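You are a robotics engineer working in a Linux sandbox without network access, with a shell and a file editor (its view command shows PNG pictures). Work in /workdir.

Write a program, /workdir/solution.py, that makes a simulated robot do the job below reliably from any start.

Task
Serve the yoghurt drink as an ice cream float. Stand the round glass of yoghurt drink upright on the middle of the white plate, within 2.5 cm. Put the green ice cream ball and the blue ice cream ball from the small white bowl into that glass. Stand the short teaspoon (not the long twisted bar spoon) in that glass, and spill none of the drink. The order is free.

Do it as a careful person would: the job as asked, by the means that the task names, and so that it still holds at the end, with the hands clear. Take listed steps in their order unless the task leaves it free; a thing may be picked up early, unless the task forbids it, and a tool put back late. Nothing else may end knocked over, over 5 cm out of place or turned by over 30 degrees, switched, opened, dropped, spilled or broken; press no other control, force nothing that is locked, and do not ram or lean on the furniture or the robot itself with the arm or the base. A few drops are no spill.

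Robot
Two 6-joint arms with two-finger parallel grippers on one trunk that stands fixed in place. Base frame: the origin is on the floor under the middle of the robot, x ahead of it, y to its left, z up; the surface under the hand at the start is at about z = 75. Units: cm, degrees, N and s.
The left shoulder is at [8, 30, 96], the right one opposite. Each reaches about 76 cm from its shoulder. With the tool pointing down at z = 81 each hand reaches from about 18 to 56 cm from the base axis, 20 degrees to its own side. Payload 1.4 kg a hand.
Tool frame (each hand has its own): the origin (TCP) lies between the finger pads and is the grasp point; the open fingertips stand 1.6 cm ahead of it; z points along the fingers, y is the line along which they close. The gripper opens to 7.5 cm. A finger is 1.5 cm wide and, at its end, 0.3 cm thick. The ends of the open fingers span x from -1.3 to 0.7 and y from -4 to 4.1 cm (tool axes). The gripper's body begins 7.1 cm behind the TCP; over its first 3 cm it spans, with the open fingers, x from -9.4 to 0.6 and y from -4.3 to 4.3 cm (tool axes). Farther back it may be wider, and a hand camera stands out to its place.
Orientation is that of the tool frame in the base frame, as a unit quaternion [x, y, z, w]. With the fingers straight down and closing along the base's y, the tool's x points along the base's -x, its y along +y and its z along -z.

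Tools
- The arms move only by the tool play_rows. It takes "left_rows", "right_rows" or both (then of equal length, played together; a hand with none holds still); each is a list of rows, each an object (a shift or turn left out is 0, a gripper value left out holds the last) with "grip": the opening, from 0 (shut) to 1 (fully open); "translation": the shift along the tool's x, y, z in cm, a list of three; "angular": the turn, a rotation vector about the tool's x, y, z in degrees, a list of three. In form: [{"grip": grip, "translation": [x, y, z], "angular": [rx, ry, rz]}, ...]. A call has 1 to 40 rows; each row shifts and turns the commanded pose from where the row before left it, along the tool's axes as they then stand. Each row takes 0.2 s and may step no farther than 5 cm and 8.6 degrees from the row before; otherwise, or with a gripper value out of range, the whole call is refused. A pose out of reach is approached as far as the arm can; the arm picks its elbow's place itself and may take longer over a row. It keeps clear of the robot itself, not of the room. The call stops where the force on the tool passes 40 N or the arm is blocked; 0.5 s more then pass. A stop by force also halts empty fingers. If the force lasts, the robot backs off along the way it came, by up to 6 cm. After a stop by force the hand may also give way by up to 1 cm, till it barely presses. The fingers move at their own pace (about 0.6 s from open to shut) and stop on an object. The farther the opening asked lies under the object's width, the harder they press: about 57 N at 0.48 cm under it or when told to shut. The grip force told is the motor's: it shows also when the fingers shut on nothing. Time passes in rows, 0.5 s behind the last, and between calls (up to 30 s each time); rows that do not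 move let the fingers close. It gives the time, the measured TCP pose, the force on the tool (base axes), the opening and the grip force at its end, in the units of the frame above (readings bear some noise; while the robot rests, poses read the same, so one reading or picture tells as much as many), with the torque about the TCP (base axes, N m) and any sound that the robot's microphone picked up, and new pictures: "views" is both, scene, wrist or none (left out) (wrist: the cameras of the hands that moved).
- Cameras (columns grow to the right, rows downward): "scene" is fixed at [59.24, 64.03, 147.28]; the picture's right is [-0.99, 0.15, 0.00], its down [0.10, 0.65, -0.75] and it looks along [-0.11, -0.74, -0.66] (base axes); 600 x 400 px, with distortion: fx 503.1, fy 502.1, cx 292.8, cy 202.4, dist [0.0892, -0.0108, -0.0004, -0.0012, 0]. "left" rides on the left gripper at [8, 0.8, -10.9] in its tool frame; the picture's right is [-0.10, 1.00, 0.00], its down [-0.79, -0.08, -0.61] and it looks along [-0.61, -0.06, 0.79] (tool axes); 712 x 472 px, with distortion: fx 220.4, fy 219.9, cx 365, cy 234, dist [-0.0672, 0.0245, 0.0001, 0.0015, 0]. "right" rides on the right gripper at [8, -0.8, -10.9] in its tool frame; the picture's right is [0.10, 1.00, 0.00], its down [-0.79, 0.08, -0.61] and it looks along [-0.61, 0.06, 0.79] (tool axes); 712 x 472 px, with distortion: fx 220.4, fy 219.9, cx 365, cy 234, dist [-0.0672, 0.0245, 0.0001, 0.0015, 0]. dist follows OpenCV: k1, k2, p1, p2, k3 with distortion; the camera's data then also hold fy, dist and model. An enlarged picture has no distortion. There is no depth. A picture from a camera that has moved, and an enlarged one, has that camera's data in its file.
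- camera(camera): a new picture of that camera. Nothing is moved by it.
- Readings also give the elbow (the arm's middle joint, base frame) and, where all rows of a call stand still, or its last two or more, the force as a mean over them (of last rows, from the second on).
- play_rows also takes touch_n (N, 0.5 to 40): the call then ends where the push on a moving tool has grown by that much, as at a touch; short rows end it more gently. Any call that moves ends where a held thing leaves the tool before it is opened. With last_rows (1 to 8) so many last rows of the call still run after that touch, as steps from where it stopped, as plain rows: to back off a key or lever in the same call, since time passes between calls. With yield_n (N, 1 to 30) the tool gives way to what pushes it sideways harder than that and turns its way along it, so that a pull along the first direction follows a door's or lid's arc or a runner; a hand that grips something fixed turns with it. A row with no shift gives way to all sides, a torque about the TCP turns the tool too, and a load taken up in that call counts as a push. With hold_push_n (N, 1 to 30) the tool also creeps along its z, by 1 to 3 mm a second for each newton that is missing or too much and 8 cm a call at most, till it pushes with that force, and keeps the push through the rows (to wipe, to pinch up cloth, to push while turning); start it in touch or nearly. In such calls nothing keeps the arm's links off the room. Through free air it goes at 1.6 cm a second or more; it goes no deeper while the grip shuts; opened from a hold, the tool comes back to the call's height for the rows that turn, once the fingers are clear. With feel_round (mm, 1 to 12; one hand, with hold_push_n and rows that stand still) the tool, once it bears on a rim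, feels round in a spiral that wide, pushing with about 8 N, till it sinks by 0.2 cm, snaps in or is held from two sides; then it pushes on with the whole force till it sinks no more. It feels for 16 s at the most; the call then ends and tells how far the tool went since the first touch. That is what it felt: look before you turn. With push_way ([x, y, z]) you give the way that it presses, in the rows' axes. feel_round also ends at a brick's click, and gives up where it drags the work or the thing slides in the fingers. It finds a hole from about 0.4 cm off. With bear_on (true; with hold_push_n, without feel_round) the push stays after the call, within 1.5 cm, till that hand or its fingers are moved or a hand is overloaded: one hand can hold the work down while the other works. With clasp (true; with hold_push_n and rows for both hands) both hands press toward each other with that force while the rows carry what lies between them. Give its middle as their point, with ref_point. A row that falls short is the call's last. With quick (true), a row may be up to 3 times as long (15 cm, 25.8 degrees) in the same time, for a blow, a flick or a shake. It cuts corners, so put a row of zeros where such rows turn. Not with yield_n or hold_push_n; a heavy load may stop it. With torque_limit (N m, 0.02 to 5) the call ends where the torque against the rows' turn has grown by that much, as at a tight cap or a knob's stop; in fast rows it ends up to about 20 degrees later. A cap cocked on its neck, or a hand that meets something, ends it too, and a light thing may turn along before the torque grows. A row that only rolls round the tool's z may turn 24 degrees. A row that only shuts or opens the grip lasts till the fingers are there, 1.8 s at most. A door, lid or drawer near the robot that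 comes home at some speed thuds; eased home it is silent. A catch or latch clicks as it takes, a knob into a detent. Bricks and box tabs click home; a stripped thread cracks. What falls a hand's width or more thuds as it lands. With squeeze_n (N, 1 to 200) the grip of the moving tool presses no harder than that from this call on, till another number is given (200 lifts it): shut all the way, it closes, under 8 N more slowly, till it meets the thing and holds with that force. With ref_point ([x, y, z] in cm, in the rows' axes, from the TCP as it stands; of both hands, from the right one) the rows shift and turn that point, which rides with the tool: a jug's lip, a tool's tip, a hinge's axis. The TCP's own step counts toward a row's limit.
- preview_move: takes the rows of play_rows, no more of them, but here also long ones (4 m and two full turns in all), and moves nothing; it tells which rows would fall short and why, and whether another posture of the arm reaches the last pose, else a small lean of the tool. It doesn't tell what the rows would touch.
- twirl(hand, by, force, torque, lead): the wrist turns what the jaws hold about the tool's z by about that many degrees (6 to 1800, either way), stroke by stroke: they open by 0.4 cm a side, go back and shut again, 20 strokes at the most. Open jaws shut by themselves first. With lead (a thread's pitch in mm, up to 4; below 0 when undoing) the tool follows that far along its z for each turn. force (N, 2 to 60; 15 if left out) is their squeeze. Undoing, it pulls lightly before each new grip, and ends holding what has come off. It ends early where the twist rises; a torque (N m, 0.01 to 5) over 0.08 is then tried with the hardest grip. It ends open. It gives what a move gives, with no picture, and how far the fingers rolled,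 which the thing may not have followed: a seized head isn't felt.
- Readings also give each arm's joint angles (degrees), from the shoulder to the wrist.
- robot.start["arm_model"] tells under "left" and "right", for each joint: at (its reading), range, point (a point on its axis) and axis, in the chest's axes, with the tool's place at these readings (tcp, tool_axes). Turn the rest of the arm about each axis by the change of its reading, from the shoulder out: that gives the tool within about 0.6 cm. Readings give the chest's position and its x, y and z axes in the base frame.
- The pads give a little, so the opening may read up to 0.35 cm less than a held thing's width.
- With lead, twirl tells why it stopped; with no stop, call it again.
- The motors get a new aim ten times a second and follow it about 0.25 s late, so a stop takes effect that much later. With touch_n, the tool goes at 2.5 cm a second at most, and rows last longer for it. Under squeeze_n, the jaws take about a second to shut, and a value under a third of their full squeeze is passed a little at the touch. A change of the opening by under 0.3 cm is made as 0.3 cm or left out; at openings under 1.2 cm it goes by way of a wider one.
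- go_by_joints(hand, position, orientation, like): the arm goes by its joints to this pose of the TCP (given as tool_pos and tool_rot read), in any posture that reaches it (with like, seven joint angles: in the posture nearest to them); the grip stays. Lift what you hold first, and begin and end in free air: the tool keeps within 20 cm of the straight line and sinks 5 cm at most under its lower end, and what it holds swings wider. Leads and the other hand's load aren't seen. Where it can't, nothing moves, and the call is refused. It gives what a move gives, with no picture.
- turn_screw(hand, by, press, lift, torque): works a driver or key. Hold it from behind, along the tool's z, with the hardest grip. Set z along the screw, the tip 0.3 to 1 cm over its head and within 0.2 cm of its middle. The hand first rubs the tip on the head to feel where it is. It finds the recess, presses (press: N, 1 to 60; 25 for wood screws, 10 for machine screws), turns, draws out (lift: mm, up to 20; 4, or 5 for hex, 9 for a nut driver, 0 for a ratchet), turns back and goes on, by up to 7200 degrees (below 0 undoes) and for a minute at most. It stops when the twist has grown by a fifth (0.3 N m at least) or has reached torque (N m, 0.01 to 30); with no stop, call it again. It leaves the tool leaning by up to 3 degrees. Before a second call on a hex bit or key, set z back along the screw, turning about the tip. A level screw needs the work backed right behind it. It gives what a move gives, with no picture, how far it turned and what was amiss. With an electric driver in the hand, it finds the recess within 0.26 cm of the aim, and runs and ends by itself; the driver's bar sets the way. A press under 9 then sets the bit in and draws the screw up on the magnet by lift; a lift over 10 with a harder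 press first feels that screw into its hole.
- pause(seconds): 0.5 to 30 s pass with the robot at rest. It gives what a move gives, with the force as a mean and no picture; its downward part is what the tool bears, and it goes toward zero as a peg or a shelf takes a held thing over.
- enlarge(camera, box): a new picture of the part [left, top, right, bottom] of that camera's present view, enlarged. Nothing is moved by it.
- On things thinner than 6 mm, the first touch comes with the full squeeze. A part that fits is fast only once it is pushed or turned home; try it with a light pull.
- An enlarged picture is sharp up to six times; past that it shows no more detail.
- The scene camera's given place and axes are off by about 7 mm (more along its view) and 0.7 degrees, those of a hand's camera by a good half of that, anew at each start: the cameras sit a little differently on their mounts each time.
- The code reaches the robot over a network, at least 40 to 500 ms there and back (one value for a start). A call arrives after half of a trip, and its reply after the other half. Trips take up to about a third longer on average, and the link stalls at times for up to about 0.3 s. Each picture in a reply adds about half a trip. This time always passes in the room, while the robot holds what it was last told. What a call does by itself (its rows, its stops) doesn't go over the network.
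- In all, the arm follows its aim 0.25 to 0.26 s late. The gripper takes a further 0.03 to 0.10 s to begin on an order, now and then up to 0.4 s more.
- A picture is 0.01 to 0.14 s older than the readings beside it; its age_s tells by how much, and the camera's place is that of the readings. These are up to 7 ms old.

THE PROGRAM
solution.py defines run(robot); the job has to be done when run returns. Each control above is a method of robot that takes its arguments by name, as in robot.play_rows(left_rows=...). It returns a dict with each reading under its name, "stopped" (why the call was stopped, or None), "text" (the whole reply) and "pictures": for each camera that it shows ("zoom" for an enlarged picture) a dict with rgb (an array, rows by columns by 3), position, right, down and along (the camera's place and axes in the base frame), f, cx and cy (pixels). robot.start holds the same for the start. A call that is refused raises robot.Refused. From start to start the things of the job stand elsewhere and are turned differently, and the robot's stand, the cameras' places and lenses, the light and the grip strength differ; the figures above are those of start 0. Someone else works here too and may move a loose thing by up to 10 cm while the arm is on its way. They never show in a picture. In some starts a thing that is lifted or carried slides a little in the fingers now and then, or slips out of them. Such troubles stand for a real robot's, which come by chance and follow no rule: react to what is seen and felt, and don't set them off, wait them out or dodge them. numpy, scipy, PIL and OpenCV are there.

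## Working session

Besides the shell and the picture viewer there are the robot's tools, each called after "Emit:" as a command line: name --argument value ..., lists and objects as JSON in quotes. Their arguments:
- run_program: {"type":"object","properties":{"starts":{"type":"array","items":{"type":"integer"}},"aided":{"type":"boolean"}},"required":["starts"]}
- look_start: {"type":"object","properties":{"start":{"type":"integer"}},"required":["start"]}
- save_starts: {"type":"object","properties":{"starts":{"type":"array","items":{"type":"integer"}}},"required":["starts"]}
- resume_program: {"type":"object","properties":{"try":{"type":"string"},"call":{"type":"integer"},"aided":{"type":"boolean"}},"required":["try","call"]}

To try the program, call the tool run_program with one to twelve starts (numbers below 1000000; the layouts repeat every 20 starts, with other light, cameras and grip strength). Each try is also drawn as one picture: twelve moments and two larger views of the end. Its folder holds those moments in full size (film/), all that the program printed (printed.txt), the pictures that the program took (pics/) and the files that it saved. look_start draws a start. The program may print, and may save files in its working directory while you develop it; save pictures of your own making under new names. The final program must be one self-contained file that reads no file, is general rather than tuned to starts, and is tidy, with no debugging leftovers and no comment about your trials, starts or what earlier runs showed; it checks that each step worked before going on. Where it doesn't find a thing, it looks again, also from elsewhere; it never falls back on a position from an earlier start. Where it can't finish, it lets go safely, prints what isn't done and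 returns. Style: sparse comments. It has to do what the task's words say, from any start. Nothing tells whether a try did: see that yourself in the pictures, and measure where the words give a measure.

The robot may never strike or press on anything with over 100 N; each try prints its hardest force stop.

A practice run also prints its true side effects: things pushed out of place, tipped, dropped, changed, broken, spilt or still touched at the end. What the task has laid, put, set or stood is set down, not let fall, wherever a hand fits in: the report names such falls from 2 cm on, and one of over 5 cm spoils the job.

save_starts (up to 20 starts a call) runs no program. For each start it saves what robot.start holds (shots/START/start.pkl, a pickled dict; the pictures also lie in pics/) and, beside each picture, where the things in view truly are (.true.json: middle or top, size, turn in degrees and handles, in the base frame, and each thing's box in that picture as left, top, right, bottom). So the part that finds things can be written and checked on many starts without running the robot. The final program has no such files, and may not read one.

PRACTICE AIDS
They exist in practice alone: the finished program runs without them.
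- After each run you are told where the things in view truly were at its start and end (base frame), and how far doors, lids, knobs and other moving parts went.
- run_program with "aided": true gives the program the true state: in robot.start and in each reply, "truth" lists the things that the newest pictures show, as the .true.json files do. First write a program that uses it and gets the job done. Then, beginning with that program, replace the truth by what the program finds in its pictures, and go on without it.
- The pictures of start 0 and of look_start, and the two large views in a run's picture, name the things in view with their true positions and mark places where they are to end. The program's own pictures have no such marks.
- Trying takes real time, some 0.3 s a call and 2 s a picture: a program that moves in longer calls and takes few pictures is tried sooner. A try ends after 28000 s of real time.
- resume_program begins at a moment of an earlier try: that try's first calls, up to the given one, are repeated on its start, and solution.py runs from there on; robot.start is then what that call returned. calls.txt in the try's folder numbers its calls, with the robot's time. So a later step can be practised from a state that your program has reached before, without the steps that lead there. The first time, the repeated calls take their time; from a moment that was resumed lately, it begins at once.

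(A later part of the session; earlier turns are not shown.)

```bash
cd /workdir && cat src/job.py
```

```text
SHAPES = {'plate': plate_outline, 'bowl': bowl_outline, 'glass': glass_outline}
LIKELY = {'plate': 0.48, 'bowl': 0.42, 'glass': 0.5}
SURE = {'plate': 0.64, 'bowl': 0.52, 'glass': 0.58}
BALLS = ('green', 'blue')
GLASS_GRIP_H = 7.25
BALL_IN_HAND, BALL_OPENING, BALL_CAGE, BALL_PINCH = np.array([-0.1, 0, 0.9]), 3.6, 2.75, 2.12
SPOON_GRIP, SPOON_OPENING, TIP_CORNER = 4.4, 3.2, np.array([-0.6, 0, 1.6])
SPOON_DROOP, TRIES = 4, 7
GLASS_SQUEEZE, BALL_SQUEEZE, SPOON_SQUEEZE = 35, 1, 12


def turn_by(degrees):
    return rotvec(np.radians(degrees) * UP)


def apart(a, b):
    return np.linalg.norm(flat(a - b))


class HeldGlass:
    """The glass's foot and axis in the tool frame, and the hand's unread tilt."""

    def __init__(self, arm, look, foot):
        self.arm, self.origin = arm, foot
        self.note(look, foot)
        self.unread = look.tool.T @ arm.R

    def note(self, look, foot):
        self.foot, self.axis = look.tool.T @ (foot - look.tcp), look.tool.T @ UP

    def follow(self, look):
        tilt = np.cross(look.tool @ self.axis, UP)[:2]
        foot, tilt, score = look.measure(glass_outline, look.tcp + look.tilted(tilt).tool @ self.foot, 0.8, tilt)
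        log_fit(look, 'glass', foot, tilt, score)  #D
        if score > LIKELY['glass']:
            self.note(look.tilted(tilt), foot)
            log('held', self.foot, self.axis)  #D

    def upright(self, yaw):
        """For a heading of the hand: its orientation as read, and the way from it to the foot."""
        R = rotvec(np.cross(self.arm.R @ self.axis, UP)) @ self.arm.R
        R = turn_by(yaw - heading((R @ self.unread)[:, 2])) @ R
        return R @ self.unread, R @ self.foot


class SpoonGrasp(NamedTuple):
    """along counts from the spoon's middle toward its bowl; with sense 1 the bowl is on the camera's side."""
    arm: Arm
    along: float
    slant: float
    sense: int = 1
    bank: float = 0

    def pose(self, centre, way):
        c, s = np.cos(np.radians(self.slant)), np.sin(np.radians(self.slant))
        x, z = c * self.sense * way + s * UP, s * self.sense * way - c * UP
        R = rotvec(np.radians(self.bank) * way) @ np.c_[x, np.cross(z, x), z]
        return centre + self.along * way - R @ TIP_CORNER, R


class HeldSpoon:
    """The gripped point, the way to its bowl and its tip, in the tool frame."""

    def __init__(self, grasp):
        slant = np.radians(grasp.slant + SPOON_DROOP)
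        self.grasp, self.arm, self.grip = grasp, grasp.arm, TIP_CORNER + [0.2, 0, -0.45]
        self.axis = np.array([grasp.sense * np.cos(slant), 0, np.sin(slant)])
        self.tip = self.grip + (SPOON_L / 2 - grasp.along) * self.axis

    def ends(self):
        return np.array([self.tip - SPOON_L * self.axis, self.tip])

    def look(self):
        """Measures the spoon's bowl in a new picture. Gives the picture with the spoon left out."""
        look, axis, scoop = self.arm.look(), self.axis, self.tip - 2.0 * self.axis
        for reach in (1.0, 0.5):
            outline = scoop_outline(look.tool @ axis, look.tool[:, 1])
            seen, _, score = look.measure(outline, look.tcp + look.tool @ scoop, reach, height=reach, lean=0.01)
            scoop = look.tool.T @ (seen - look.tcp)
            axis = unit(scoop - self.grip)
        log('scoop', round(score, 2), scoop + 2.0 * axis, 'was', self.tip)  #D
        if score > 0.63:
            self.axis, self.tip = axis, scoop + 2.0 * axis
        tip, way = look.tcp + look.tool @ self.tip, look.tool @ self.axis
        rim = scoop_outline(1.15 * way, 1.25 * look.tool[:, 1])(None)[:, :3]
        return look.hiding(tip - 2.1 * way + rim).hiding(tip - np.outer([4, 4, 12, 12], way) + np.outer([.5, -.5, .6, -.6], look.tool[:, 1]))


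class Job:
    def __init__(self, robot):
        self.robot, self.room = robot, Room()
        self.arms = [Arm(robot, 'right'), Arm(robot, 'left')]
        self.scene_error = np.zeros(3)
        self.last_seen, self.tried = {}, {name: [] for name in (*BALLS, 'spoon')}
        self.lifted, self.done, self.changed, self.dipped = set(), set(), False, False
        self.sides = itertools.cycle([(37, 35), (27, -35), (7, 50), (45, -10)])

    def take(self, arm):
        for other in self.arms:
            if other is not arm:
                other.park()
        return arm

    def travel(self, arm, p, R, load=None, **options):
        q = arm.solve(p, R)
        if q is None:
            raise Trouble('a place is out of reach')
        body = hand_points(arm.width)
        self.take(arm).swing(q, body if load is None else np.vstack([body, load]), **options)

    def seize(self, arm, name, *squeeze):
        arm.seize(name, *squeeze)
        self.lifted.add(name)
        self.changed = True

    def deliver(self, arm, action, put_back=None):
        """Tries action for as long as the hand has its load; failing that, puts the load back."""
        name = arm.held
        for attempt in [action] * 3 + [put_back or (lambda: self.put_back(arm))] * 2:
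            try:
                return attempt()
            except Trouble as trouble:
                print(f'{TITLES[name]} is not there yet: {trouble}')
                log('trouble', trouble)  #D
                if not (arm.held and arm.holds(name)):
                    arm.held, self.last_seen[name] = None, flat(arm.p) + TABLE * UP
                    return None
        arm.lower(arm.p, TABLE, step=0.8)
        arm.release(1.5)

    def put_back(self, arm):
        p, R = arm.took
        arm.rise(22 if arm.held == 'spoon' else 13)
        self.travel(arm, p + 9 * UP, R)
        arm.reach(p + 1.5 * UP, step=0.8)
        arm.lower(p, p[2] - 0.5)
        arm.relax()
        arm.release(1.2)

    # Finding things

    def scene(self):
        return View(self.robot.camera(camera='scene')['pictures']['scene'])

    def overviews(self):
        """The counter from the fixed camera, then from the hands, turned several ways."""
        for arm in self.arms:
            arm.park()
        yield self.scene()
        for turn in (35, 0, 65):
            for arm in self.arms:
                self.take(arm).fold(turn)
                yield arm.look()

    def guesses(self, name):
        """Places that may hold a thing, each with whether it clearly does."""
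        for view in self.overviews():
            by_hand = isinstance(view, Look)
            plan = Plan(view, cell=0.3 if by_hand and name in SHAPES else 0.2)
            if name == 'spoon':
                peaks = [(score - 0.05, centre[:2]) for score, centre, _ in plan.spoons()][:2]
            else:
                peaks = plan.peaks(1.5 * plan.ball(name, TABLE + BALL_R + 0.4) if name in BALLS else getattr(plan, name)(), 2, 6.0)
            for value, xy in peaks:
                log('guess', name, round(value, 2), xy, rel(name, xy))  #D
                if value > 0.4:
                    yield np.r_[xy, TABLE] - (0 if by_hand else self.scene_error), value > 0.55

    def vantage(self, target, distance, height, steepest, aside, arms):
        """An arm and a pose from which its camera shows target, if need be from beyond the platform's edge."""
        arms = [arm for arm in self.arms if arm.held] or arms or self.arms
        arms = sorted(arms, key=lambda a: np.linalg.norm(target - a.base) + (12 if a.parked else 0))
        for past, pitch, arm in itertools.product((min(PLATFORM[1, 0] + 6, target[0] + 1), -np.inf), range(steepest, 60, 10), arms):
            for turn in (aside, 0, 25, -25, 50, -50, 75, -75):
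                R = tool_frame(heading(target - arm.base) + turn, pitch)
                p = target - distance * R[:, 2]
                p[2] = max(p[2], TABLE + max(height, 22 if arm.held == 'spoon' else 18.5 if 'spoon' in self.lifted else 0))
                sight = p + R @ arm.mount['p'] - target
                if (target[0] + sight[0] * (PLATFORM[1, 2] - target[2]) / sight[2] > past
                        and self.room.clearance(p + hand_points(OPEN) @ R.T, ('clutter',)) > 2.5 and arm.solve(p, R) is not None):
                    return arm, p, R
        return None

    def looks(self, places, name=None, distance=17, steepest=12, aside=0, arms=None):
        """Each of the places, then of the guesses at name, with an arm and its picture. Over a doubtful place the hand stays high."""
        for place, clear in itertools.chain(((place, True) for place in places), self.guesses(name) if name else ()):
            found = self.vantage(place, distance if clear else 26, 14 if clear else 26, steepest, aside, arms)
            if found:
                arm, p, R = found
                self.travel(arm, p, R, grip=None if arm.held else OPEN)
                yield place, arm, arm.look()

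    def measure(self, look, name, reaches, near=None, **options):
        """Updates where a round thing is. Gives the look with its tilt mended, or None."""
        fits = []
        for reach in reaches:
            foot, tilt, score = look.measure(SHAPES[name], self.room.at[name] if near is None else near, reach, **options)
            log_fit(look, name, foot, tilt, score)  #D
            if score > LIKELY[name] and -2.5 < foot[2] - TABLE < 3.5:
                fits.append((score, foot, tilt))
                if score > SURE[name]:
                    break
        if not fits:
            return None
        _, self.room.at[name], tilt = max(fits, key=lambda fit: fit[0])
        return look.tilted(tilt)

    def find(self, name, steepest=12, aside=0):
        """Brings a hand's camera over a round thing and measures it."""
        known = [self.room.at[name]] if name in self.room.at else []
        for place, arm, look in self.looks(known, name, 15 if name == 'bowl' else 17, steepest, aside):
            look = self.measure(look, name, (2.0, 5.0), near=flat(place) + (TABLE + 0.5) * UP)
            if look:
                return arm, look
        self.room.at.pop(name, None)
        raise Missing(f'{TITLES[name]} was not found')

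    def survey(self):
        for arm in self.arms:
            arm.park()
        plan = Plan(self.scene())
        for name in SHAPES:
            value, xy = plan.peaks(getattr(plan, name)(), 1)[0]
            log('survey', name, round(value, 2), xy, rel(name, xy))  #D
            if value > 0.5:
                self.room.at[name] = np.r_[xy, TABLE]
        seen = self.room.at.get('plate')
        self.find('plate')
        if seen is not None and apart(seen, self.room.at['plate']) < 5:
            self.scene_error = flat(seen - self.room.at['plate'])
            for name in set(self.room.at) - {'plate'}:
                self.room.at[name] = self.room.at[name] - self.scene_error

    # The glass

    def glass_grasp(self, foot):
        """The arm and the steepest side grasp that reach the glass with some way to spare."""
        for spare, pitch in [(1.6, pitch) for pitch in range(45, 66, 3)] + [(0.7, pitch) for pitch in range(63, 73, 3)] + [(-0.5, 72)]:
            for arm in sorted(self.arms, key=lambda a: np.linalg.norm(foot - a.base)):
                for turn in (0, 15, -15, 30, -30, 45, -45):
                    R = tool_frame(heading(foot - arm.base) + turn, pitch)
                    p, ahead = foot + (GLASS_GRIP_H + 0.65 / np.sin(np.radians(pitch))) * UP, unit(flat(R[:, 2]))
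                    way = np.array([p - back * R[:, 2] + hand_points(OPEN) @ R.T for back in (0, 4, 8)])
                    if self.room.clearance(way, ('glass', 'plate')).min() > 1.5 and all(
                            arm.solve(p + d, R) is not None for d in (spare * ahead, (spare - 1) * ahead + 6 * UP, 2 * UP - 12 * R[:, 2])):
                        return arm, R, p - foot
        raise Trouble('the glass is out of reach')

    def grasp_glass(self):
        if 'glass' not in self.room.at:
            self.find('glass')
        foot = self.room.at['glass']
        arm, R, grip = self.glass_grasp(foot)
        self.travel(arm, foot + grip - 12 * R[:, 2] + 2 * UP, R, grip=OPEN)
        for back, reach, leeway in ((6.5, 2.0, 5.0), (3.0, 1.0, 2.0), (0.0, 0.7, 1.5), (0.0, 0.5, 1.5)):
            if not self.measure(arm.look(), 'glass', (reach, 5.0)):
                arm.rise(15)
                self.find('glass')
                raise Trouble('the glass was not where it had been seen')
            if apart(self.room.at['glass'], foot) > leeway:
                raise Trouble('the glass has moved')
            foot = self.room.at['glass']
            if np.linalg.norm(foot + grip - back * R[:, 2] - arm.p) > 0.3:
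                arm.reach(foot + grip - back * R[:, 2], step=1.5 if back else 0.6, within=0.5 if back else 0.2)
        self.seize(arm, 'glass', GLASS_SQUEEZE)
        look = self.measure(arm.look(), 'glass', (0.5, 1.5))
        if not look:
            self.release_glass(arm)
            raise Trouble('the glass does not show in the hand')
        return HeldGlass(arm, look, self.room.at.pop('glass'))

    def release_glass(self, arm):
        arm.release(OPEN)
        arm.shift(2.5 * UP - 1.0 * unit(flat(arm.R[:, 2])), step=0.6)
        arm.shift(5 * UP - 3.0 * unit(flat(arm.R[:, 2])))

    def glass_route(self, glass, spot):
        """The heading and the height with which the held glass gets to spot most freely."""
        arm, choices = glass.arm, []
        now = heading(arm.R[:, 2])
        level, hang = glass.upright(now)
        body = np.vstack([hand_points(arm.width) @ level.T, hang + glass_points()])
        for turn in heading(spot - arm.base) - now + np.array([0, -10, 10, -20, 20, -30, 30, -45, 45, -60, 60]):
            end = spot - turn_by(turn) @ hang
            if all(arm.solve(end + rise * UP, turn_by(turn) @ level) is not None for rise in (0, 3)):
                gap = self.room.clearance(end + body @ turn_by(turn).T, ('plate',))
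                choices.append((min(gap, 3.5) - 0.02 * len(choices), turn, end))
        if not choices:
            raise Trouble('its place is out of reach')
        gap, turn, end = max(choices, key=lambda choice: choice[0])
        lowest = max(spot[2], glass.origin[2] + PLATE_FLOOR * (apart(arm.p, end) > 12)) - hang[2] + 2.6
        for height in lowest + np.arange(0, 10, 0.8):
            way = [flat(arm.p + s * (end - arm.p)) + height * UP + body @ turn_by(s * turn).T for s in np.linspace(0, 1, 25)]
            if self.room.clearance(np.array(way), ('plate',)).min() > min(1.5, gap):
                break
        return now + turn, height

    def step_glass(self, glass, by, yaw, step):
        """Moves the laden hand by what the readings call for, since its sag changes on the way."""
        arm = glass.arm
        arm.shift(by, glass.upright(yaw)[0] @ arm.R.T @ arm.aim_R, step=step, turn=2.0)

    def carry_glass(self, glass, to_plate):
        arm = glass.arm
        for _ in range(16):
            look = arm.look()
            glass.follow(look)
            spot = self.room.at['plate'] + PLATE_FLOOR * UP if to_plate else glass.origin
            foot = arm.p + arm.R @ glass.unread.T @ glass.foot
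            if to_plate and apart(foot, spot) < 3.5:
< truncated lines 313-442 >
...ook = self.room.at[colour], self.room.at.get('bowl'), arm.look()
        if in_bowl:
            look = self.measure(look, 'bowl', (reach, 5.0))
            if look:
                self.room.at[colour] = ball + self.room.at['bowl'] - bowl
                self.spot_balls_in_bowl(look)
        elif not self.spot_ball(look, colour, ball, leeway, height=0.6):
            look = None
        if not look or apart(self.room.at[colour], ball) > leeway:
            raise Trouble(f'{TITLES[colour]} is not where it was')
        return self.room.at[colour] - look.tool @ BALL_IN_HAND

    def pick_ball(self, colour):
        in_bowl = self.find_ball(colour)
        arm, R = self.ball_grasp(colour)
        self.travel(arm, self.room.at[colour] - R @ BALL_IN_HAND + 10 * UP, R, grip=BALL_OPENING)
        self.tried[colour].append(R)
        arm.reach(self.track_ball(arm, colour, in_bowl, 1.5, 4.0) + 3.2 * UP, step=1.2, within=0.4)
        goal = self.track_ball(arm, colour, in_bowl, 0.8, 1.5)
        arm.reach(goal + 0.6 * UP, step=0.5, within=0.3, slack=1.1)
        log('at ball', arm.p - goal)  #D
        if arm.p[2] > goal[2] + 1.4 or apart(arm.p, goal) > 0.8:
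            raise Trouble(f'the fingers did not get round {TITLES[colour]}')
        arm.grip(BALL_CAGE, wait=1, squeeze_n=BALL_SQUEEZE)
        arm.reach(np.r_[arm.p[:2], goal[2]], step=0.3, within=0.25, slack=1.2)
        if not in_bowl:
            arm.lower(arm.p, goal[2] - 1.0)
        log('at ball', arm.p - goal)  #D
        self.seize(arm, colour, BALL_SQUEEZE, BALL_PINCH)
        del self.room.at[colour]
        return arm

    def drop_ball(self, arm):
        arm.rise()
        top = self.room.at['glass'] + 9.2 * UP
        for pitch in (17, 24, 31, 38, 45):
            R = tool_frame(heading(top - arm.base), pitch)
            spot = unit(flat(R[:, 2])) * (pitch - 15) * 0.035 - R @ BALL_IN_HAND
            if all(arm.solve(top + spot + R[:, 2] * 2 + rise * UP, R) is not None for rise in (0, 7)):
                break
        self.travel(arm, top + spot + (8 if 'spoon' in self.lifted else 5) * UP, R, step=1.5)
        for rise, reach, leeway in ((1.8, 2.0, 4.0), (-1.7, 0.7, 1.5)):
            self.face_glass(arm, arm.look(), reach, leeway)
            log_truth(arm.held)  #D
            arm.reach(self.room.at['glass'] + spot + (9.2 + rise) * UP, step=0.7, within=0.3)
        self.face_glass(arm, arm.look(), 0.5, 1.5)
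        log_truth(arm.held)  #D
        miss = arm.p - self.room.at['glass'] - spot
        if apart(miss, 0) > 1.3 or miss[2] > 9.2:
            raise Trouble('it did not get into the mouth of the glass')
        arm.release(0.8)
        arm.shift(7 * UP, step=0.8)

    def add_ball(self, colour):
        arm = self.pick_ball(colour)
        self.deliver(arm, lambda: self.drop_ball(arm))

    # The spoon

    def spot_spoon(self, look, near, reach, least, headings=range(0, 360, 6)):
        plan = Plan.around(look, near, reach + 11, 0.125)
        for score, centre, way in plan.spoons(near[2], headings, plan.distance(near) < reach):
            log_spoon(look, centre, heading(way), score)  #D
            if score > least:
                self.last_seen['spoon'] = centre
                return centre, way
        return None

    def find_spoon(self):
        known = [self.last_seen.pop('spoon')] if 'spoon' in self.last_seen else []
        for place, arm, look in self.looks(known, 'spoon'):
            spoon = self.spot_spoon(look, place, 13, 0.48)
            if spoon:
                beyond = spoon[0] + 14 * unit(flat(spoon[0] - arm.base))
                self.room.map_clutter([look] + [found[2] for found in self.looks([beyond], None, 20, 22, arms=[arm])], *spoon)
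                log_clutter(self.room)  #D
                return spoon
        raise Missing('the teaspoon was not found')

    def spoon_grasps(self, turning):
        """Grasps by the handle's end to stand the spoon, or nearer its middle to lay it down better."""
        arms = sorted(self.arms, key=lambda a: a.parked)
        if not turning:
            return [SpoonGrasp(arm, -SPOON_GRIP, slant) for slant in (25, 20, 15, 10) for arm in arms]
        return [SpoonGrasp(arm, along, slant, sense, bank) for along, bank in ((-1, 0), (-SPOON_GRIP, 0), (-1, 11), (-1, -11), (-1, 18), (-1, -18))
                for slant in (0, -12, 12, -24, 24) for arm in arms for sense in (1, -1)]

    def hand_fits(self, grasp, spoon, spare):
        (p, R), hand = grasp.pose(*spoon), hand_points(SPOON_OPENING)
        out = unit(flat(p - grasp.arm.base))
        return (self.room.clearance(p + hand[hand[:, 2] < -2] @ R.T) > 1.2 + spare
                and all(grasp.arm.solve(p + d, R) is not None for d in (spare * out - UP, spare * out + 11 * UP, -spare * out)))

    def spoon_entry(self, grasp):
        """The hand's orientation with the held spoon standing in the glass."""
        arm, foot, choices = grasp.arm, self.room.at['glass'], []
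        for lean in (13, 18, 22):
            for turn in (0, 15, -15, 30, -30, 45, -45, 60, -60):
                pitch = 90 - grasp.slant - SPOON_DROOP - lean
                R = tool_frame(heading(foot - arm.base) + turn, pitch)
                p, back = foot + 11 * UP, -unit(flat(R[:, 2]))
                gap = self.room.clearance(p + hand_points(SPOON_OPENING) @ R.T, ('glass', 'clutter'))
                if gap > 1.8 and all(arm.solve(p + d, R) is not None for d in (-UP, 13 * UP, 13 * UP + 8 * back)):
                    choices.append((min(gap, 4) - abs(turn) / 60 - abs(pitch - 48) / 10, R))
        return max(choices, key=lambda choice: choice[0])[1] if choices else None

    def better_place(self, grasp, spoon, spare):
        """Where grasp can lay the spoon so that it can then be taken by the handle's end."""
        enders = [g for g in self.spoon_grasps(False) if g.slant >= 20 and self.spoon_entry(g) is not None]
        moves = [(turn, np.array([x, y, 0])) for turn in range(-160, 161, 20) for x in (-8, -4, 0, 4, 8, 12) for y in (-8, -4, 0, 4, 8)]
        for turn, by in sorted(moves, key=lambda move: abs(move[0]) / 15 + np.linalg.norm(move[1]))[1:]:
            centre, way = spoon[0] + by, turn_by(turn) @ spoon[1]
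            carried = [(spoon[0] + share * by + 4 * UP, turn_by(share * turn) @ spoon[1]) for share in (1 / 3, 2 / 3)]
            if (self.room.clearance(spoon_points(centre + 0.5 * UP, way)) > 3 and self.hand_fits(grasp, (centre, way), spare + 0.5)
                    and all(self.room.clearance(spoon_points(*pose)) > 1.5 and self.hand_fits(grasp, pose, spare) for pose in carried)
                    and any(all(self.hand_fits(g, (centre, turn_by(k) @ way), 1.5) for k in (-9, 9)) for g in enders)):
                return centre, way
        return None

    def track_spoon(self, arm, spoon, reach, turn):
        seen = self.spot_spoon(arm.look(), spoon[0], reach, 0.38, heading(spoon[1]) + np.linspace(-turn, turn, 17))
        if not seen:
            raise Trouble('the teaspoon is not where it was')
        self.room.shift_clutter(seen[0] - spoon[0])
        return seen

    def hover_over_spoon(self, spoon):
        """Brings a hand over the spoon. Gives the grasp, the spoon as seen from there, and where to lay it if need be."""
        def serves(grasp, turning, spare):
            if not self.hand_fits(grasp, spoon, spare):
                return None
            return self.better_place(grasp, spoon, spare) if turning else self.spoon_entry(grasp)
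        for turning in (False, True):
            for grasp in sorted(self.spoon_grasps(turning), key=self.tried['spoon'].count):
                if self.tried['spoon'].count(grasp) < 2 and serves(grasp, turning, 0.6) is not None:
                    p, R = grasp.pose(*spoon)
                    self.travel(grasp.arm, p + 10 * UP, R, grip=SPOON_OPENING)
                    spoon = self.track_spoon(grasp.arm, spoon, 5.5, 20)
                    use = serves(grasp, turning, 0.2)
                    log('spoon plan', grasp.arm.side, grasp[1:], turning, use if turning else use is not None)  #D
                    if use is not None:
                        return grasp, spoon, use if turning else None
        raise Trouble('the teaspoon is out of reach')

    def pick_spoon(self, grasp, spoon):
        arm = grasp.arm
        for rise in (3.5, 1.5):
            p, R = grasp.pose(*spoon)
            arm.shift(p + (rise + self.room.ground(p) - TABLE) * UP - arm.p, R, step=1.0)
            if rise > 2:
                spoon = self.track_spoon(arm, spoon, 1.8, 8)
        touched = arm.lower(p, p[2] - 2.0)
        log('spoon touch', touched, arm.p - p)  #D
        if arm.p[2] > p[2] + self.room.ground(p) - TABLE + 3.0:
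            raise Trouble('the fingers did not get down to the teaspoon')
        self.seize(arm, 'spoon', SPOON_SQUEEZE)
        return HeldSpoon(grasp)

    def lift_spoon(self, held, height):
        """Draws it out from under the robot's platform first."""
        arm = held.arm
        under = PLATFORM[1, 0] + 2.5 - (arm.p + held.ends() @ arm.R.T)[:, 0].min()
        if under > 0 and arm.p[2] < PLATFORM[1, 2]:
            arm.shift([under, 0, 2.0], step=0.8)
        arm.rise(height)

    def lay_spoon(self, held, place):
        arm, (p, R) = held.arm, held.grasp.pose(*place)
        self.lift_spoon(held, 6.0)
        arm.shift(p + 4 * UP - arm.p, R, turn=5.0)
        arm.shift(-2 * UP, step=1.0)
        arm.lower(p, p[2] - 2.0)
        arm.relax()
        arm.release(SPOON_OPENING)
        self.last_seen['spoon'] = place[0]
        arm.rise()

    def stand_spoon(self, held):
        arm, entry = held.arm, self.spoon_entry(held.grasp)
        self.lift_spoon(held, 14 if arm.R[2, 2] < -0.85 else 24)
        if entry is None:
            raise Trouble('the glass is out of reach')
        back = -unit(flat(entry[:, 2]))
        self.travel(arm, self.room.at['glass'] + 11.5 * UP + 8 * back - entry @ held.tip, entry, load=held.ends(), step=2.0)
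        for behind, reach, leeway in ((4.0, 2.0, 4.0), (0.2, 1.0, 1.5)):
            look = self.face_glass(arm, held.look(), reach, leeway)
            log_truth('spoon')  #D
            goal = self.room.at['glass'] + behind * back - look.tool @ held.tip
            arm.reach(goal + 11.0 * UP, step=1.0, within=0.3)
        if arm.lower(goal, goal[2] + 7.2, step=0.7):
            raise Trouble('it met the rim')
        look = self.face_glass(arm, held.look(), 0.7, 1.5)
        log_truth('spoon')  #D
        goal = self.room.at['glass'] + 0.9 * back - look.tool @ held.tip
        if apart(goal, arm.p) > 2.8:
            raise Trouble('it is not in the mouth of the glass')
        self.dipped = True
        arm.shift(goal + 2.6 * UP - arm.p, step=0.5)
        touched = arm.lower(goal, goal[2] + 0.4, step=0.45, gently=True)
        log('spoon in', touched, arm.p - goal)  #D
        if arm.p[2] > goal[2] + 3.0:
            raise Trouble('it did not reach the bottom')
        arm.look()  #D
        log_truth('spoon')  #D
        arm.release(2.3)
        arm.shift(2.5 * back + 3.5 * UP, step=0.7)
        arm.shift(2 * back + (TABLE + 19 - arm.p[2]) * UP)

    def add_spoon(self):
        for _ in range(2):
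            grasp, spoon, place = self.hover_over_spoon(self.find_spoon())
            self.tried['spoon'].append(grasp)
            held = self.pick_spoon(grasp, spoon)
            self.tried['spoon'].clear()
            self.dipped = False
            if place is None:
                return self.deliver(held.arm, lambda: self.stand_spoon(held))
            self.deliver(held.arm, lambda: self.lay_spoon(held, place))

    # The whole job

    def inspect(self):
        """Looks at the glass, from up to three sides, and notes what is where it belongs."""
        offsets = []
        self.done.discard('glass')
        for steepest, aside in ((17, 0), next(self.sides), next(self.sides)):
            arm, look = self.find('glass', steepest, aside)
            foot = self.room.at['glass']
            near = arm.close_up(look, foot + np.vstack([circle(2, 4.5, 12), circle(14, 5, 12)])[:, :3])
            keep(near, name='near', foot=foot, tilt=(0, 0), score=1, px=near.project(foot + glass_points()))  #D
            log('near', [round(near.afloat(colour, foot), 2) for colour in BALLS], 'handle', round(near.handle(foot), 2))  #D
            log('afloat', [round(look.afloat(colour, foot), 2) for colour in BALLS], 'handle', round(look.handle(foot), 2), sorted(self.lifted))  #D
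            self.done |= {colour for colour in BALLS if colour in self.lifted and look.afloat(colour, foot) > 0.3}
            if 'spoon' in self.lifted and look.handle(foot) > (0.2 if self.dipped else 0.3):
                self.done.add('spoon')
            if self.measure(look.hiding(foot + glass_points()), 'plate', (1.5, 4.0), near=foot - PLATE_FLOOR * UP, height=0.4, lean=1.0):
                offsets.append(apart(foot, self.room.at['plate']))
                log('off the middle', foot - self.room.at['plate'])  #D
            if offsets and np.mean(offsets) < (1.5 if len(offsets) == 1 else 1.9):
                self.done.add('glass')
            if self.done >= self.lifted:
                break
        if not offsets:
            self.room.at.pop('plate', None)

    def attempt(self, step, *args):
        """Gives the number of tries that it counts for."""
        cost = 1
        try:
            step(*args)
        except Trouble as trouble:
            print(f'trying again: {trouble}')
            log('trouble', trouble)  #D
            if isinstance(trouble, Missing):
                cost, self.changed = 3, bool(self.lifted)
        for arm in self.arms:
            try:
                arm.rise()
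            except Trouble as trouble:
                print(trouble)
        return cost

    def serve(self):
        """Gives the things that did not get to their places."""
        steps = {'glass': (self.place_glass,), 'green': (self.add_ball, 'green'), 'blue': (self.add_ball, 'blue'), 'spoon': (self.add_spoon,)}
        tries = dict.fromkeys(steps, 0)
        self.attempt(self.survey)
        while True:
            left = [name for name in steps if name not in self.done and tries[name] < TRIES and (name == 'glass' or 'glass' in self.room.at)]
            if not left:
                return [name for name in steps if name not in self.done]
            name = min(set(left) & set(BALLS), key=lambda colour: (tries[colour], BALLS.index(colour))) if left[0] in BALLS else left[0]
            tries[name] += self.attempt(*steps[name])
            if self.changed:
                self.attempt(self.inspect)
                self.changed = False


def run(robot):
    robot = Spy(robot)  #D
    job = Job(robot)
    left = job.serve()
    for arm in job.arms:
        job.attempt(arm.park)
    for name in left:
        print(f'not done: {TITLES[name]} is not seen', 'on the middle of the plate' if name == 'glass' else 'in the glass')
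    robot.done()  #D
```

```bash
cd /workdir && sed -n 305,445p src/job.py
```

```text
    def carry_glass(self, glass, to_plate):
        arm = glass.arm
        for _ in range(16):
            look = arm.look()
            glass.follow(look)
            spot = self.room.at['plate'] + PLATE_FLOOR * UP if to_plate else glass.origin
            foot = arm.p + arm.R @ glass.unread.T @ glass.foot
            if to_plate and apart(foot, spot) < 3.5:
                tilt = arm.R @ logrot(glass.unread.T)
                look = look.hiding(arm.p + arm.R @ glass.foot + glass_points() @ rotvec(np.cross(UP, arm.R @ glass.axis)).T)
                look = self.measure(look, 'plate', (1.5, 5.0), tilt=tilt[:2], lean=3.0)
                if not look:
                    self.place_from_scene('plate')
                    continue
                if np.linalg.norm(logrot(look.tool @ glass.unread @ arm.R.T)) > np.radians(4):
                    glass.unread = look.tool.T @ arm.R
                spot = self.room.at['plate'] + PLATE_FLOOR * UP
            yaw, height = self.glass_route(glass, spot)
            goal = spot - glass.upright(yaw)[1]
            if apart(goal, arm.p) < 1.3 and abs(yaw - heading(arm.R[:, 2])) < 12:
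                return self.set_glass_down(glass, spot)
            now, here = heading(arm.R[:, 2]), arm.p - 0.5 * unit(flat(arm.R[:, 2]))
            for _ in range(7):
                if arm.p[2] < height - 0.5:
                    self.step_glass(glass, (flat(here) + height * UP - arm.p).clip(-1, [1, 1, 2.5]), now, 0.5)
            share = 1 / np.ceil(apart(goal, arm.p) / 10)
            self.step_glass(glass, share * flat(goal - arm.p) + (height - arm.p[2]) * UP, now + share * (yaw - now), 1.2)
        raise Trouble('it did not come to its place')

    def place_from_scene(self, name):
        plan = Plan(self.scene())
        value, xy = plan.peaks(getattr(plan, name)(), 1)[0]
        spot = np.r_[xy, self.room.at[name][2]] - self.scene_error
        if value < 0.4 or apart(spot, self.room.at[name]) < 2:
            raise Trouble(f'{TITLES[name]} does not show')
        self.room.at[name] = spot

    def set_glass_down(self, glass, spot):
        """Aims short by the arm's sideways sag, which springs back as the glass is set down."""
        arm, yaw = glass.arm, heading(glass.arm.R[:, 2])
        goal = spot - glass.upright(yaw)[1] + 0.8 * flat(arm.p - arm.aim).clip(-1, 1)
        self.step_glass(glass, flat(goal - arm.p), yaw, 0.5)
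        touched = arm.lower(goal, goal[2] - 1.5)
        log('set down', touched, arm.p - goal)  #D
        if not touched or arm.p[2] > goal[2] + 1.5:
            raise Trouble('it did not come to stand')
        self.room.at['glass'] = spot
        self.release_glass(arm)

    def place_glass(self):
        if 'plate' not in self.room.at:
            self.find('plate')
        glass = self.grasp_glass()
        self.deliver(glass.arm, lambda: self.carry_glass(glass, True), lambda: self.carry_glass(glass, False))
        if 'glass' not in self.room.at:
            self.room.at['glass'] = self.last_seen.get('glass', glass.origin)
            glass.arm.release(OPEN)

    def face_glass(self, arm, look, reach, leeway):
        """Measures the glass from a hand that brings something."""
        foot = self.room.at['glass']
        look = self.measure(look, 'glass', (reach, 5.0))
        if not look:
            arm.rise(24 if arm.held == 'spoon' else 15)
            self.find('glass')
        if not look or apart(self.room.at['glass'], foot) > leeway:
            raise Trouble('the glass has moved')
        return look

    # The balls

    def spot_ball(self, look, colour, near, reach, height=0.1):
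        """Measures a ball near a place, if it shows; height tells how well its level is known."""
        plan = Plan.around(look, near, reach + 5, 0.1 if reach < 8 else 0.15)
        score = plan.ball(colour, near[2]) * (plan.distance(near) < reach)
        if 'glass' in self.room.at:
            score *= plan.distance(look.on_plane(look.project(self.room.at['glass'] + DRINK_H * UP), near[2])) > DRINK_R
        value, xy = plan.peaks(score, 1)[0]
        centre, _, score = look.measure(ball_outline(colour), np.r_[xy, near[2]], 0.2 + height, height=height, lean=0.01)
        log_fit(look, colour, centre, (0, 0), score, value)  #D
        if value > 0.15 and score > 0.4:
            self.room.at[colour] = centre
            return True
        return False

    def spot_balls_in_bowl(self, look):
        for colour in BALLS:
            if colour not in self.done:
                self.spot_ball(look, colour, self.room.at['bowl'] + (BOWL_FLOOR + BALL_R) * UP, 4.0)

    def find_ball(self, colour):
        """Tells whether it lies in the bowl."""
        def elsewhere(places, name=None):
            for place, _, look in self.looks(places, name):
                if self.spot_ball(look, colour, flat(place) + (TABLE + BALL_R + 0.8) * UP, 16, height=0.8):
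                    self.last_seen[colour] = flat(self.room.at[colour]) + TABLE * UP
                    return apart(self.room.at[colour], self.room.at.get('bowl', 0)) > BOWL_R
            return False
        for name in BALLS:
            self.room.at.pop(name, None)
        if colour in self.last_seen and elsewhere([self.last_seen.pop(colour)]):
            return False
        self.room.at.pop(colour, None)
        for steepest, aside in ((12, 0), (2, 40), (22, -40)):
            self.spot_balls_in_bowl(self.find('bowl', steepest, aside)[1])
            if colour in self.room.at:
                return True
        if elsewhere([self.room.at[name] for name in ('glass', 'bowl') if name in self.room.at], colour):
            return False
        raise Missing(f'{TITLES[colour]} was not found')

    def ball_grasp(self, colour):
        """The arm and the orientation whose fingers get round the ball most freely, unlike those that failed."""
        ball = self.room.at[colour]
        frames = np.array([(turn, pitch, roll) for pitch in range(0, 46, 5) for turn in (range(-180, 180, 15) if pitch else [0])
                           for roll in range(-180, 180, 10) if np.sin(np.radians(pitch)) * abs(np.sin(np.radians(roll))) < 0.25])
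        turn, pitch, roll = frames.T
        awkward = np.abs((turn - roll + 180) % 360 - 180) / 600 + pitch * (1 - np.cos(np.radians(turn))) / 150 + (pitch - 15).clip(0) / 50
        wide, caged = (hand_points(width) - BALL_IN_HAND for width in (BALL_OPENING, BALL_CAGE))
        choices = []
        for arm in self.arms:
            Rs = np.array([tool_frame(heading(ball - arm.base) + frame[0], *frame[1:]) for frame in frames])
            above, there = ball + 0.6 * UP + wide @ Rs.transpose(0, 2, 1), ball + caged @ Rs.transpose(0, 2, 1)
            near = np.minimum(*(self.room.clearance(pts, (colour, 'clutter')) for pts in (above, there + 0.15 * UP)))
            far = self.room.clearance(there[:, caged[:, 2] < -5], set(self.room.at) - {'glass'} | {'clutter'})
            value = 1.5 * np.minimum(near, 0.5) + 0.5 * np.minimum(far - 2.5, 0) - 2 * np.abs(Rs[:, 2, 1]) - awkward - 0.3 * arm.parked
            for R in self.tried[colour]:
                value -= 0.7 * (np.einsum('nij,ij->n', Rs, R) > 1 + 2 * np.cos(np.radians(25)))
            choices += [(value[k], arm, Rs[k]) for k in np.flatnonzero((near > -1.0) & (far > 0.5))]
        for value, arm, R in sorted(choices, key=lambda choice: -choice[0]):
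            if all(arm.solve(ball - R @ BALL_IN_HAND + rise * UP + 0.7 * R[:, 2], R) is not None for rise in (0, 11)):
                log('ball grasp', arm.side, round(value, 2), 'z', R[:, 2], 'x', R[:, 0], 'tilt', round(R[2, 1], 2))  #D
                return arm, R
        raise Trouble(f'{TITLES[colour]} is out of reach')

    def track_ball(self, arm, colour, in_bowl, reach, leeway):
        """The hand's place for gripping the ball. One that the bowl's rim hides is placed by the bowl."""
        ball, bowl, look = self.room.at[colour], self.room.at.get('bowl'), arm.look()
        if in_bowl:
            look = self.measure(look, 'bowl', (reach, 5.0))
            if look:
```

```bash
cd /workdir && cat src/arm.py src/fit.py
```

```text
FOLDED = np.array([0, 5, 88, 80, 90, 0.0])
OPEN = 7.5
WIDTHS = {'glass': (5.5, 7.35), 'green': (1.2, 2.9), 'blue': (1.2, 2.9), 'spoon': (0.09, 2.9)}
TITLES = {'glass': 'the glass', 'green': 'the green ball', 'blue': 'the blue ball', 'spoon': 'the teaspoon', 'plate': 'the plate', 'bowl': 'the bowl'}


class Trouble(Exception):
    """An attempt did not work out; the step may be tried again."""


class Halted(Trouble):
    """The robot ended a move early."""


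class Missing(Trouble):
    """A thing shows nowhere."""


def heading(v):
    return np.degrees(np.arctan2(v[1], v[0]))


def flat(v):
    return np.array([v[0], v[1], 0.0])


def eased(count):
    s = np.arange(1, count + 1) / count
    return 0.5 * s + 0.25 * (1 - np.cos(np.pi * s))


class Arm:
    """aim is the commanded pose; p and R are the pose as read, which trails it."""

    def __init__(self, robot, side):
        start = robot.start
        self.robot, self.side = robot, side
        self.kin = Kinematics(start['arm_model'][side], start['chest position'], start['chest axes'])
        self.base, self.parked, self.held, self.took = self.kin.point[0], False, None, None
        self.read(start)
        self.aim, self.aim_R = self.p, self.R
        view = View(start['pictures'][side])
        self.mount = {'p': self.R.T @ (view.p - self.p), 'R': self.R.T @ view.R, 'error': np.zeros(4), 'score': 0.0}
        self.calibrate(start['pictures'][side])

    def read(self, reply):
        self.p = np.array(reply[self.side + '_tool_pos'], float)
        self.R = Rot.from_quat(reply[self.side + '_tool_rot']).as_matrix()
        self.q = np.array(reply[self.side + '_joint angles'], float)[self.kin.live]
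        self.width, self.force = reply[self.side + '_gripper_width'], reply[self.side + '_finger_force']

    def calibrate(self, pic):
        error, score = Look(pic, dict(self.mount, error=np.zeros(4)), self.width).mount_error()
        if score > max(self.mount['score'], 0.4):
            self.mount.update(error=error, score=score)

    def look(self):
        pic = self.robot.camera(camera=self.side)['pictures'][self.side]
        if self.width > OPEN - 0.1 and self.mount['score'] < 0.85:
            self.calibrate(pic)
        return Look(pic, self.mount, self.width)

    def close_up(self, look, pts):
        """The part of the last look that shows pts, enlarged."""
        px, size = look.project(pts), np.array(look.rgb.shape[1::-1])
        half = np.minimum((np.ptp(px, axis=0) / size).max().clip(0.17) * size / 2, size / 2 - 1)
        middle = ((px.min(0) + px.max(0)) / 2).clip(half, size - 1 - half)
        reply = self.robot.enlarge(camera=self.side, box=np.r_[middle - half, middle + half].astype(int).tolist())
        return Look(reply['pictures']['zoom'], self.mount, self.width).tilted(logrot(look.tool @ self.R.T)[:2])

    def send(self, poses, grip=None, **options):
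        rows, p, R = [], self.aim, self.aim_R
        for p1, R1 in poses:
            rows.append({'translation': (R.T @ (p1 - p)).tolist(), 'angular': np.degrees(logrot(R.T @ R1)).tolist()})
            p, R = p1, R1
        if grip is not None:
            rows[0]['grip'] = min(grip / OPEN, 1.0)
        try:
            reply = self.robot.play_rows(**{self.side + '_rows': rows}, **options)
        except self.robot.Refused as refusal:
            raise Trouble(f'the {self.side} arm was refused a move: {refusal}')
        self.read(reply)
        log_move(self, reply, p, R, len(rows))  #D
        self.aim, self.aim_R, self.parked = p, R, False
        if reply['stopped']:
            self.settle(reply['stopped'])
        if 'out of reach' in reply['text'] and self.held != 'glass':
            if np.linalg.norm(p - self.p) > 2.5 or np.linalg.norm(logrot(R.T @ self.R)) > 0.15:
                self.settle('it fell short')
            self.aim, self.aim_R = self.p, self.R

    def settle(self, why):
        """After a stop the robot aims at the pose that it has."""
        self.read(self.robot.pause(seconds=1.0))
        self.aim, self.aim_R = self.p, self.R
        raise Halted(f'the {self.side} arm halted: {why}')

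    def play(self, poses, grip=None, **options):
        for i in range(0, len(poses), 40):
            self.send(poses[i:i + 40], grip, **options)
            if self.held and not self.holds(self.held):
                raise Trouble(f'the {self.side} hand lost its load')
            lag = self.p - self.aim
            if self.held != 'glass' and max(lag[2], np.hypot(*lag[:2])) > 2.4:
                self.relax()
                raise Trouble(f'the {self.side} hand met something')

    def line(self, by, R, step, turn):
        w = np.zeros(3) if R is None else logrot(self.aim_R.T @ R)
        count = max(1, int(np.ceil(max(np.linalg.norm(by) / step, np.degrees(np.linalg.norm(w)) / turn))))
        return [(self.aim + np.asarray(by) * s, self.aim_R @ rotvec(w * s)) for s in eased(count)]

    def shift(self, by, R=None, step=1.5, turn=4.0):
        self.play(self.line(by, R, step, turn))

    def relax(self):
        """Takes the command back to where the hand is, so that it no longer presses."""
        self.send(self.line(self.p - self.aim, self.R, 1.0, 3.0))

    def grip(self, width, wait=0, **options):
        self.play([(self.aim, self.aim_R)] * (1 + wait), grip=width, **options)

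    def holds(self, name):
        return WIDTHS[name][0] < self.width < WIDTHS[name][1] and self.force > 0.7

    def seize(self, name, squeeze, width=0):
        """A halt while the fingers close tells nothing; their readings afterwards do."""
        before = self.width
        with contextlib.suppress(Halted):
            self.grip(width, wait=5, squeeze_n=squeeze)
        if not self.holds(name):
            self.grip(before, wait=2)
            raise Trouble(f'{TITLES[name]} was missed')
        self.held, self.took = name, (self.p, self.R)

    def release(self, by):
        self.held = None
        self.grip(self.width + by, wait=3)

    def rise(self, height=13.0):
        """Goes straight up or, where the joints do not allow that, up by the shoulder."""
        by = (TABLE + height - self.p[2]) * UP
        if by[2] < 1:
            return
        q = self.joints()
        if self.kin.inverse(self.aim + by, self.aim_R, q, margin=1.0)[1] < 0.5:
            return self.shift(by, step=1.0)
        raised = [q - np.array([0, angle, 0, 0, 0, 0]) for angle in range(2, 40, 2)]
        self.play(self.path(q, min(raised, key=lambda r: abs(self.kin.forward(r)[0][2] - TABLE - height)), 0, 1.2))

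    def reach(self, p, step=1.5, within=0.15, slack=1.7):
        """Goes straight till the reading is at p, without winding the command up by more than slack."""
        self.shift(p - self.p, step=step)
        for _ in range(3):
            if np.linalg.norm(p - self.p) < within or np.linalg.norm(self.aim + p - 2 * self.p) > slack:
                break
            self.shift(p - self.p, step=step)

    def lower(self, xy, lowest, step=0.4, gently=False):
        """Goes down over xy till the hand bears on something (True) or is at lowest."""
        light, firm = (-0.3, 0.9) if self.held == 'glass' or gently else (0.6, 1.4)
        stalls, moving = 0, False
        for _ in range(int((self.p[2] - lowest) / step) + 14):
            before = self.p[2]
            self.shift(np.r_[np.clip(0.6 * (xy[:2] - self.p[:2]), -0.4, 0.4) * (stalls == 0), -step], step=0.3)
            followed, lag = before - self.p[2] > 0.4 * step, self.p[2] - self.aim[2]
            moving, stalls = moving or followed, 0 if followed else stalls + 1
            if lag > firm or (lag > light and stalls >= (4 if not moving else 1 if gently else 2)):
                return True
            if self.p[2] < lowest:
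                break
        return False

    def solve(self, p, R):
        """Joint angles for a pose, or None."""
        turn = heading(p - 20 * R[:, 2] - self.base) * self.kin.axis[0, 2]
        seeds = [np.array([turn, 30, 90, 20, 90, roll]) for roll in (-80, 0, 80)]
        seed = max(seeds, key=lambda q: np.trace(self.kin.forward(q)[1].T @ R))
        q, miss = self.kin.inverse(p, R, seed, margin=4.0)
        return q if miss < 0.1 else None

    def joints(self):
        return self.kin.inverse(self.aim, self.aim_R, self.q, margin=0.0)[0]

    def path(self, q0, q1, arch, step):
        def poses(shares):
            return [self.kin.forward(q0 + (q1 - q0) * s - np.array([0, arch, 0, 0, 0, 0]) * np.sin(np.pi * s) ** 0.7)[:2] for s in shares]
        fine = poses(np.linspace(0, 1, 25).clip(0, 0.9999))
        size = max(max(np.linalg.norm(a[0] - b[0]) / step, np.degrees(np.linalg.norm(logrot(a[1].T @ b[1]))) / 5.2) for a, b in zip(fine, fine[1:]))
        return poses(eased(int(24 * size) + 1).clip(0, 1 - 1e-9))

    def swing(self, q, body, step=3.0, **options):
        """Goes by the joints, arching the way till body (tool-frame points) stays above the things on the counter."""
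        if self.parked:
            self.fold(q[0])
        for arch in (0, 5, 10, 15, 20):
            poses = self.path(self.joints(), q, arch, step)
            heights = [(p + body @ R.T)[:, 2].min() for p, R in poses]
            if min(heights) >= min(TABLE + 12, heights[0] - 0.3, heights[-1] - 0.3):
                break
        self.play(poses, **options)

    def fold(self, turn=None):
        q = self.joints()
        folded = np.r_[q[0], FOLDED[1:]]
        if np.abs(q - folded).max() > 12:
            self.parked = False
            self.swing(folded, hand_points(self.width))
        if turn is not None and abs(turn - q[0]) > 2:
            self.play(self.path(self.joints(), np.r_[turn, FOLDED[1:]], 0, 3.0))
        self.parked = False

    def park(self):
        if not self.parked:
            self.fold(-50)
            self.parked = True


def linear(rgb):
    """Brightness, yellowness and greenness as parts of the picture's usual brightness."""
    r, g, b = rgb.astype(np.float32).transpose(2, 0, 1) / max(np.percentile(rgb[::4, ::4], 75), 60)
    return np.dstack([(r + g + b) / 3, (r + g) / 2 - b, g - (r + b) / 2]).astype(np.float32)


def sample(img, px):
    px = px.astype(np.float32)
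    return np.vstack([cv2.remap(img, px[i:i + 30000], None, cv2.INTER_LINEAR, borderMode=cv2.BORDER_REPLICATE) for i in range(0, len(px), 30000)])


def snap(sharp, soft, px, normal, sign, reach, floor):
    """The strongest step across each outline point that is no soft shadow: its place and its weight (0 to 1).

    sign holds the expected change of each channel along the normal; all zeros takes any step."""
    steps = np.linspace(-reach, reach, 2 * int(np.ceil(2 * reach)) + 1)
    along = np.stack([-normal[:, 1], normal[:, 0]], -1)
    line = px[:, None] + normal[:, None] * steps[None, :, None]

    def rise(img, shifts):
        slope = np.gradient(sum(sample(img, line + k * along[:, None]) for k in shifts) / len(shifts), steps, axis=1)
        return np.where(sign.any(axis=1)[:, None], np.einsum('nsc,nc->ns', slope, sign), np.linalg.norm(slope, axis=2)).clip(0)
    gain = (rise(sharp, (-3, -1.5, 0, 1.5, 3)) - rise(soft, (0,))).clip(0) * (1 - 0.4 * (steps / reach) ** 2)
    k = gain[:, 1:-1].argmax(1) + 1
    lo, top, hi = (gain[np.arange(len(px)), k + i] for i in (-1, 0, 1))
    shift = steps[k] + (steps[1] - steps[0]) * np.clip(0.5 * (lo - hi) / np.minimum(lo - 2 * top + hi, -1e-9), -1, 1)
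    return px + normal * shift[:, None], top ** 2 / (top ** 2 + floor ** 2) * (top >= np.maximum(lo, hi))


def fit_outline(view, outline, x0, mean, spread, reaches, floor=0.007, near=1.0):
    """Moves the parameters till outline(x) -> (pixels, normals, signs, visible) lies on the picture's edges.

    Gives the parameters and the share of the visible outline that found its edge."""
    x = np.array(x0, float)
    for reach in reaches:
        sigma = max(0.8, reach / 6)
        px, normal, sign, seen = outline(x)
        if seen.sum() < 12:
            return x, 0.0
        edge, weight = snap(view.smoothed(sigma), view.smoothed(2 * sigma + 2.5), px, normal, sign, reach, floor / np.sqrt(sigma))
        weight, scale = weight * seen, max(near * 0.7, reach / 4)
        for _ in range(4):
            miss = ((outline(x)[0] - edge) * normal).sum(1)
            J = np.array([((outline(x + d)[0] - edge) * normal).sum(1) - miss for d in np.diag(spread * 0.01)]).T / 0.01
            w = weight / (1 + (miss / scale) ** 2) ** 2 / scale ** 2 * 0.15
            x = x - spread * np.linalg.solve(J.T @ (J * w[:, None]) + np.eye(len(x)), J.T @ (w * miss) + (x - mean) / spread)
    miss = ((outline(x)[0] - edge) * normal).sum(1)
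    return x, float((weight * np.exp(-0.5 * (miss / near) ** 2)).sum() / seen.sum())


def trace(view, pts, tangent, outward):
    """Pixels of outline points and their normals, on the side that outward points to."""
    px = view.project(pts)
    t = unit(view.project(pts + 0.02 * tangent) - px + 1e-9)
    normal = np.stack([t[:, 1], -t[:, 0]], -1)
    side = ((view.project(pts + 0.02 * outward) - px) * normal).sum(1)
    return px, normal * np.where(side < 0, -1, 1)[:, None]
```

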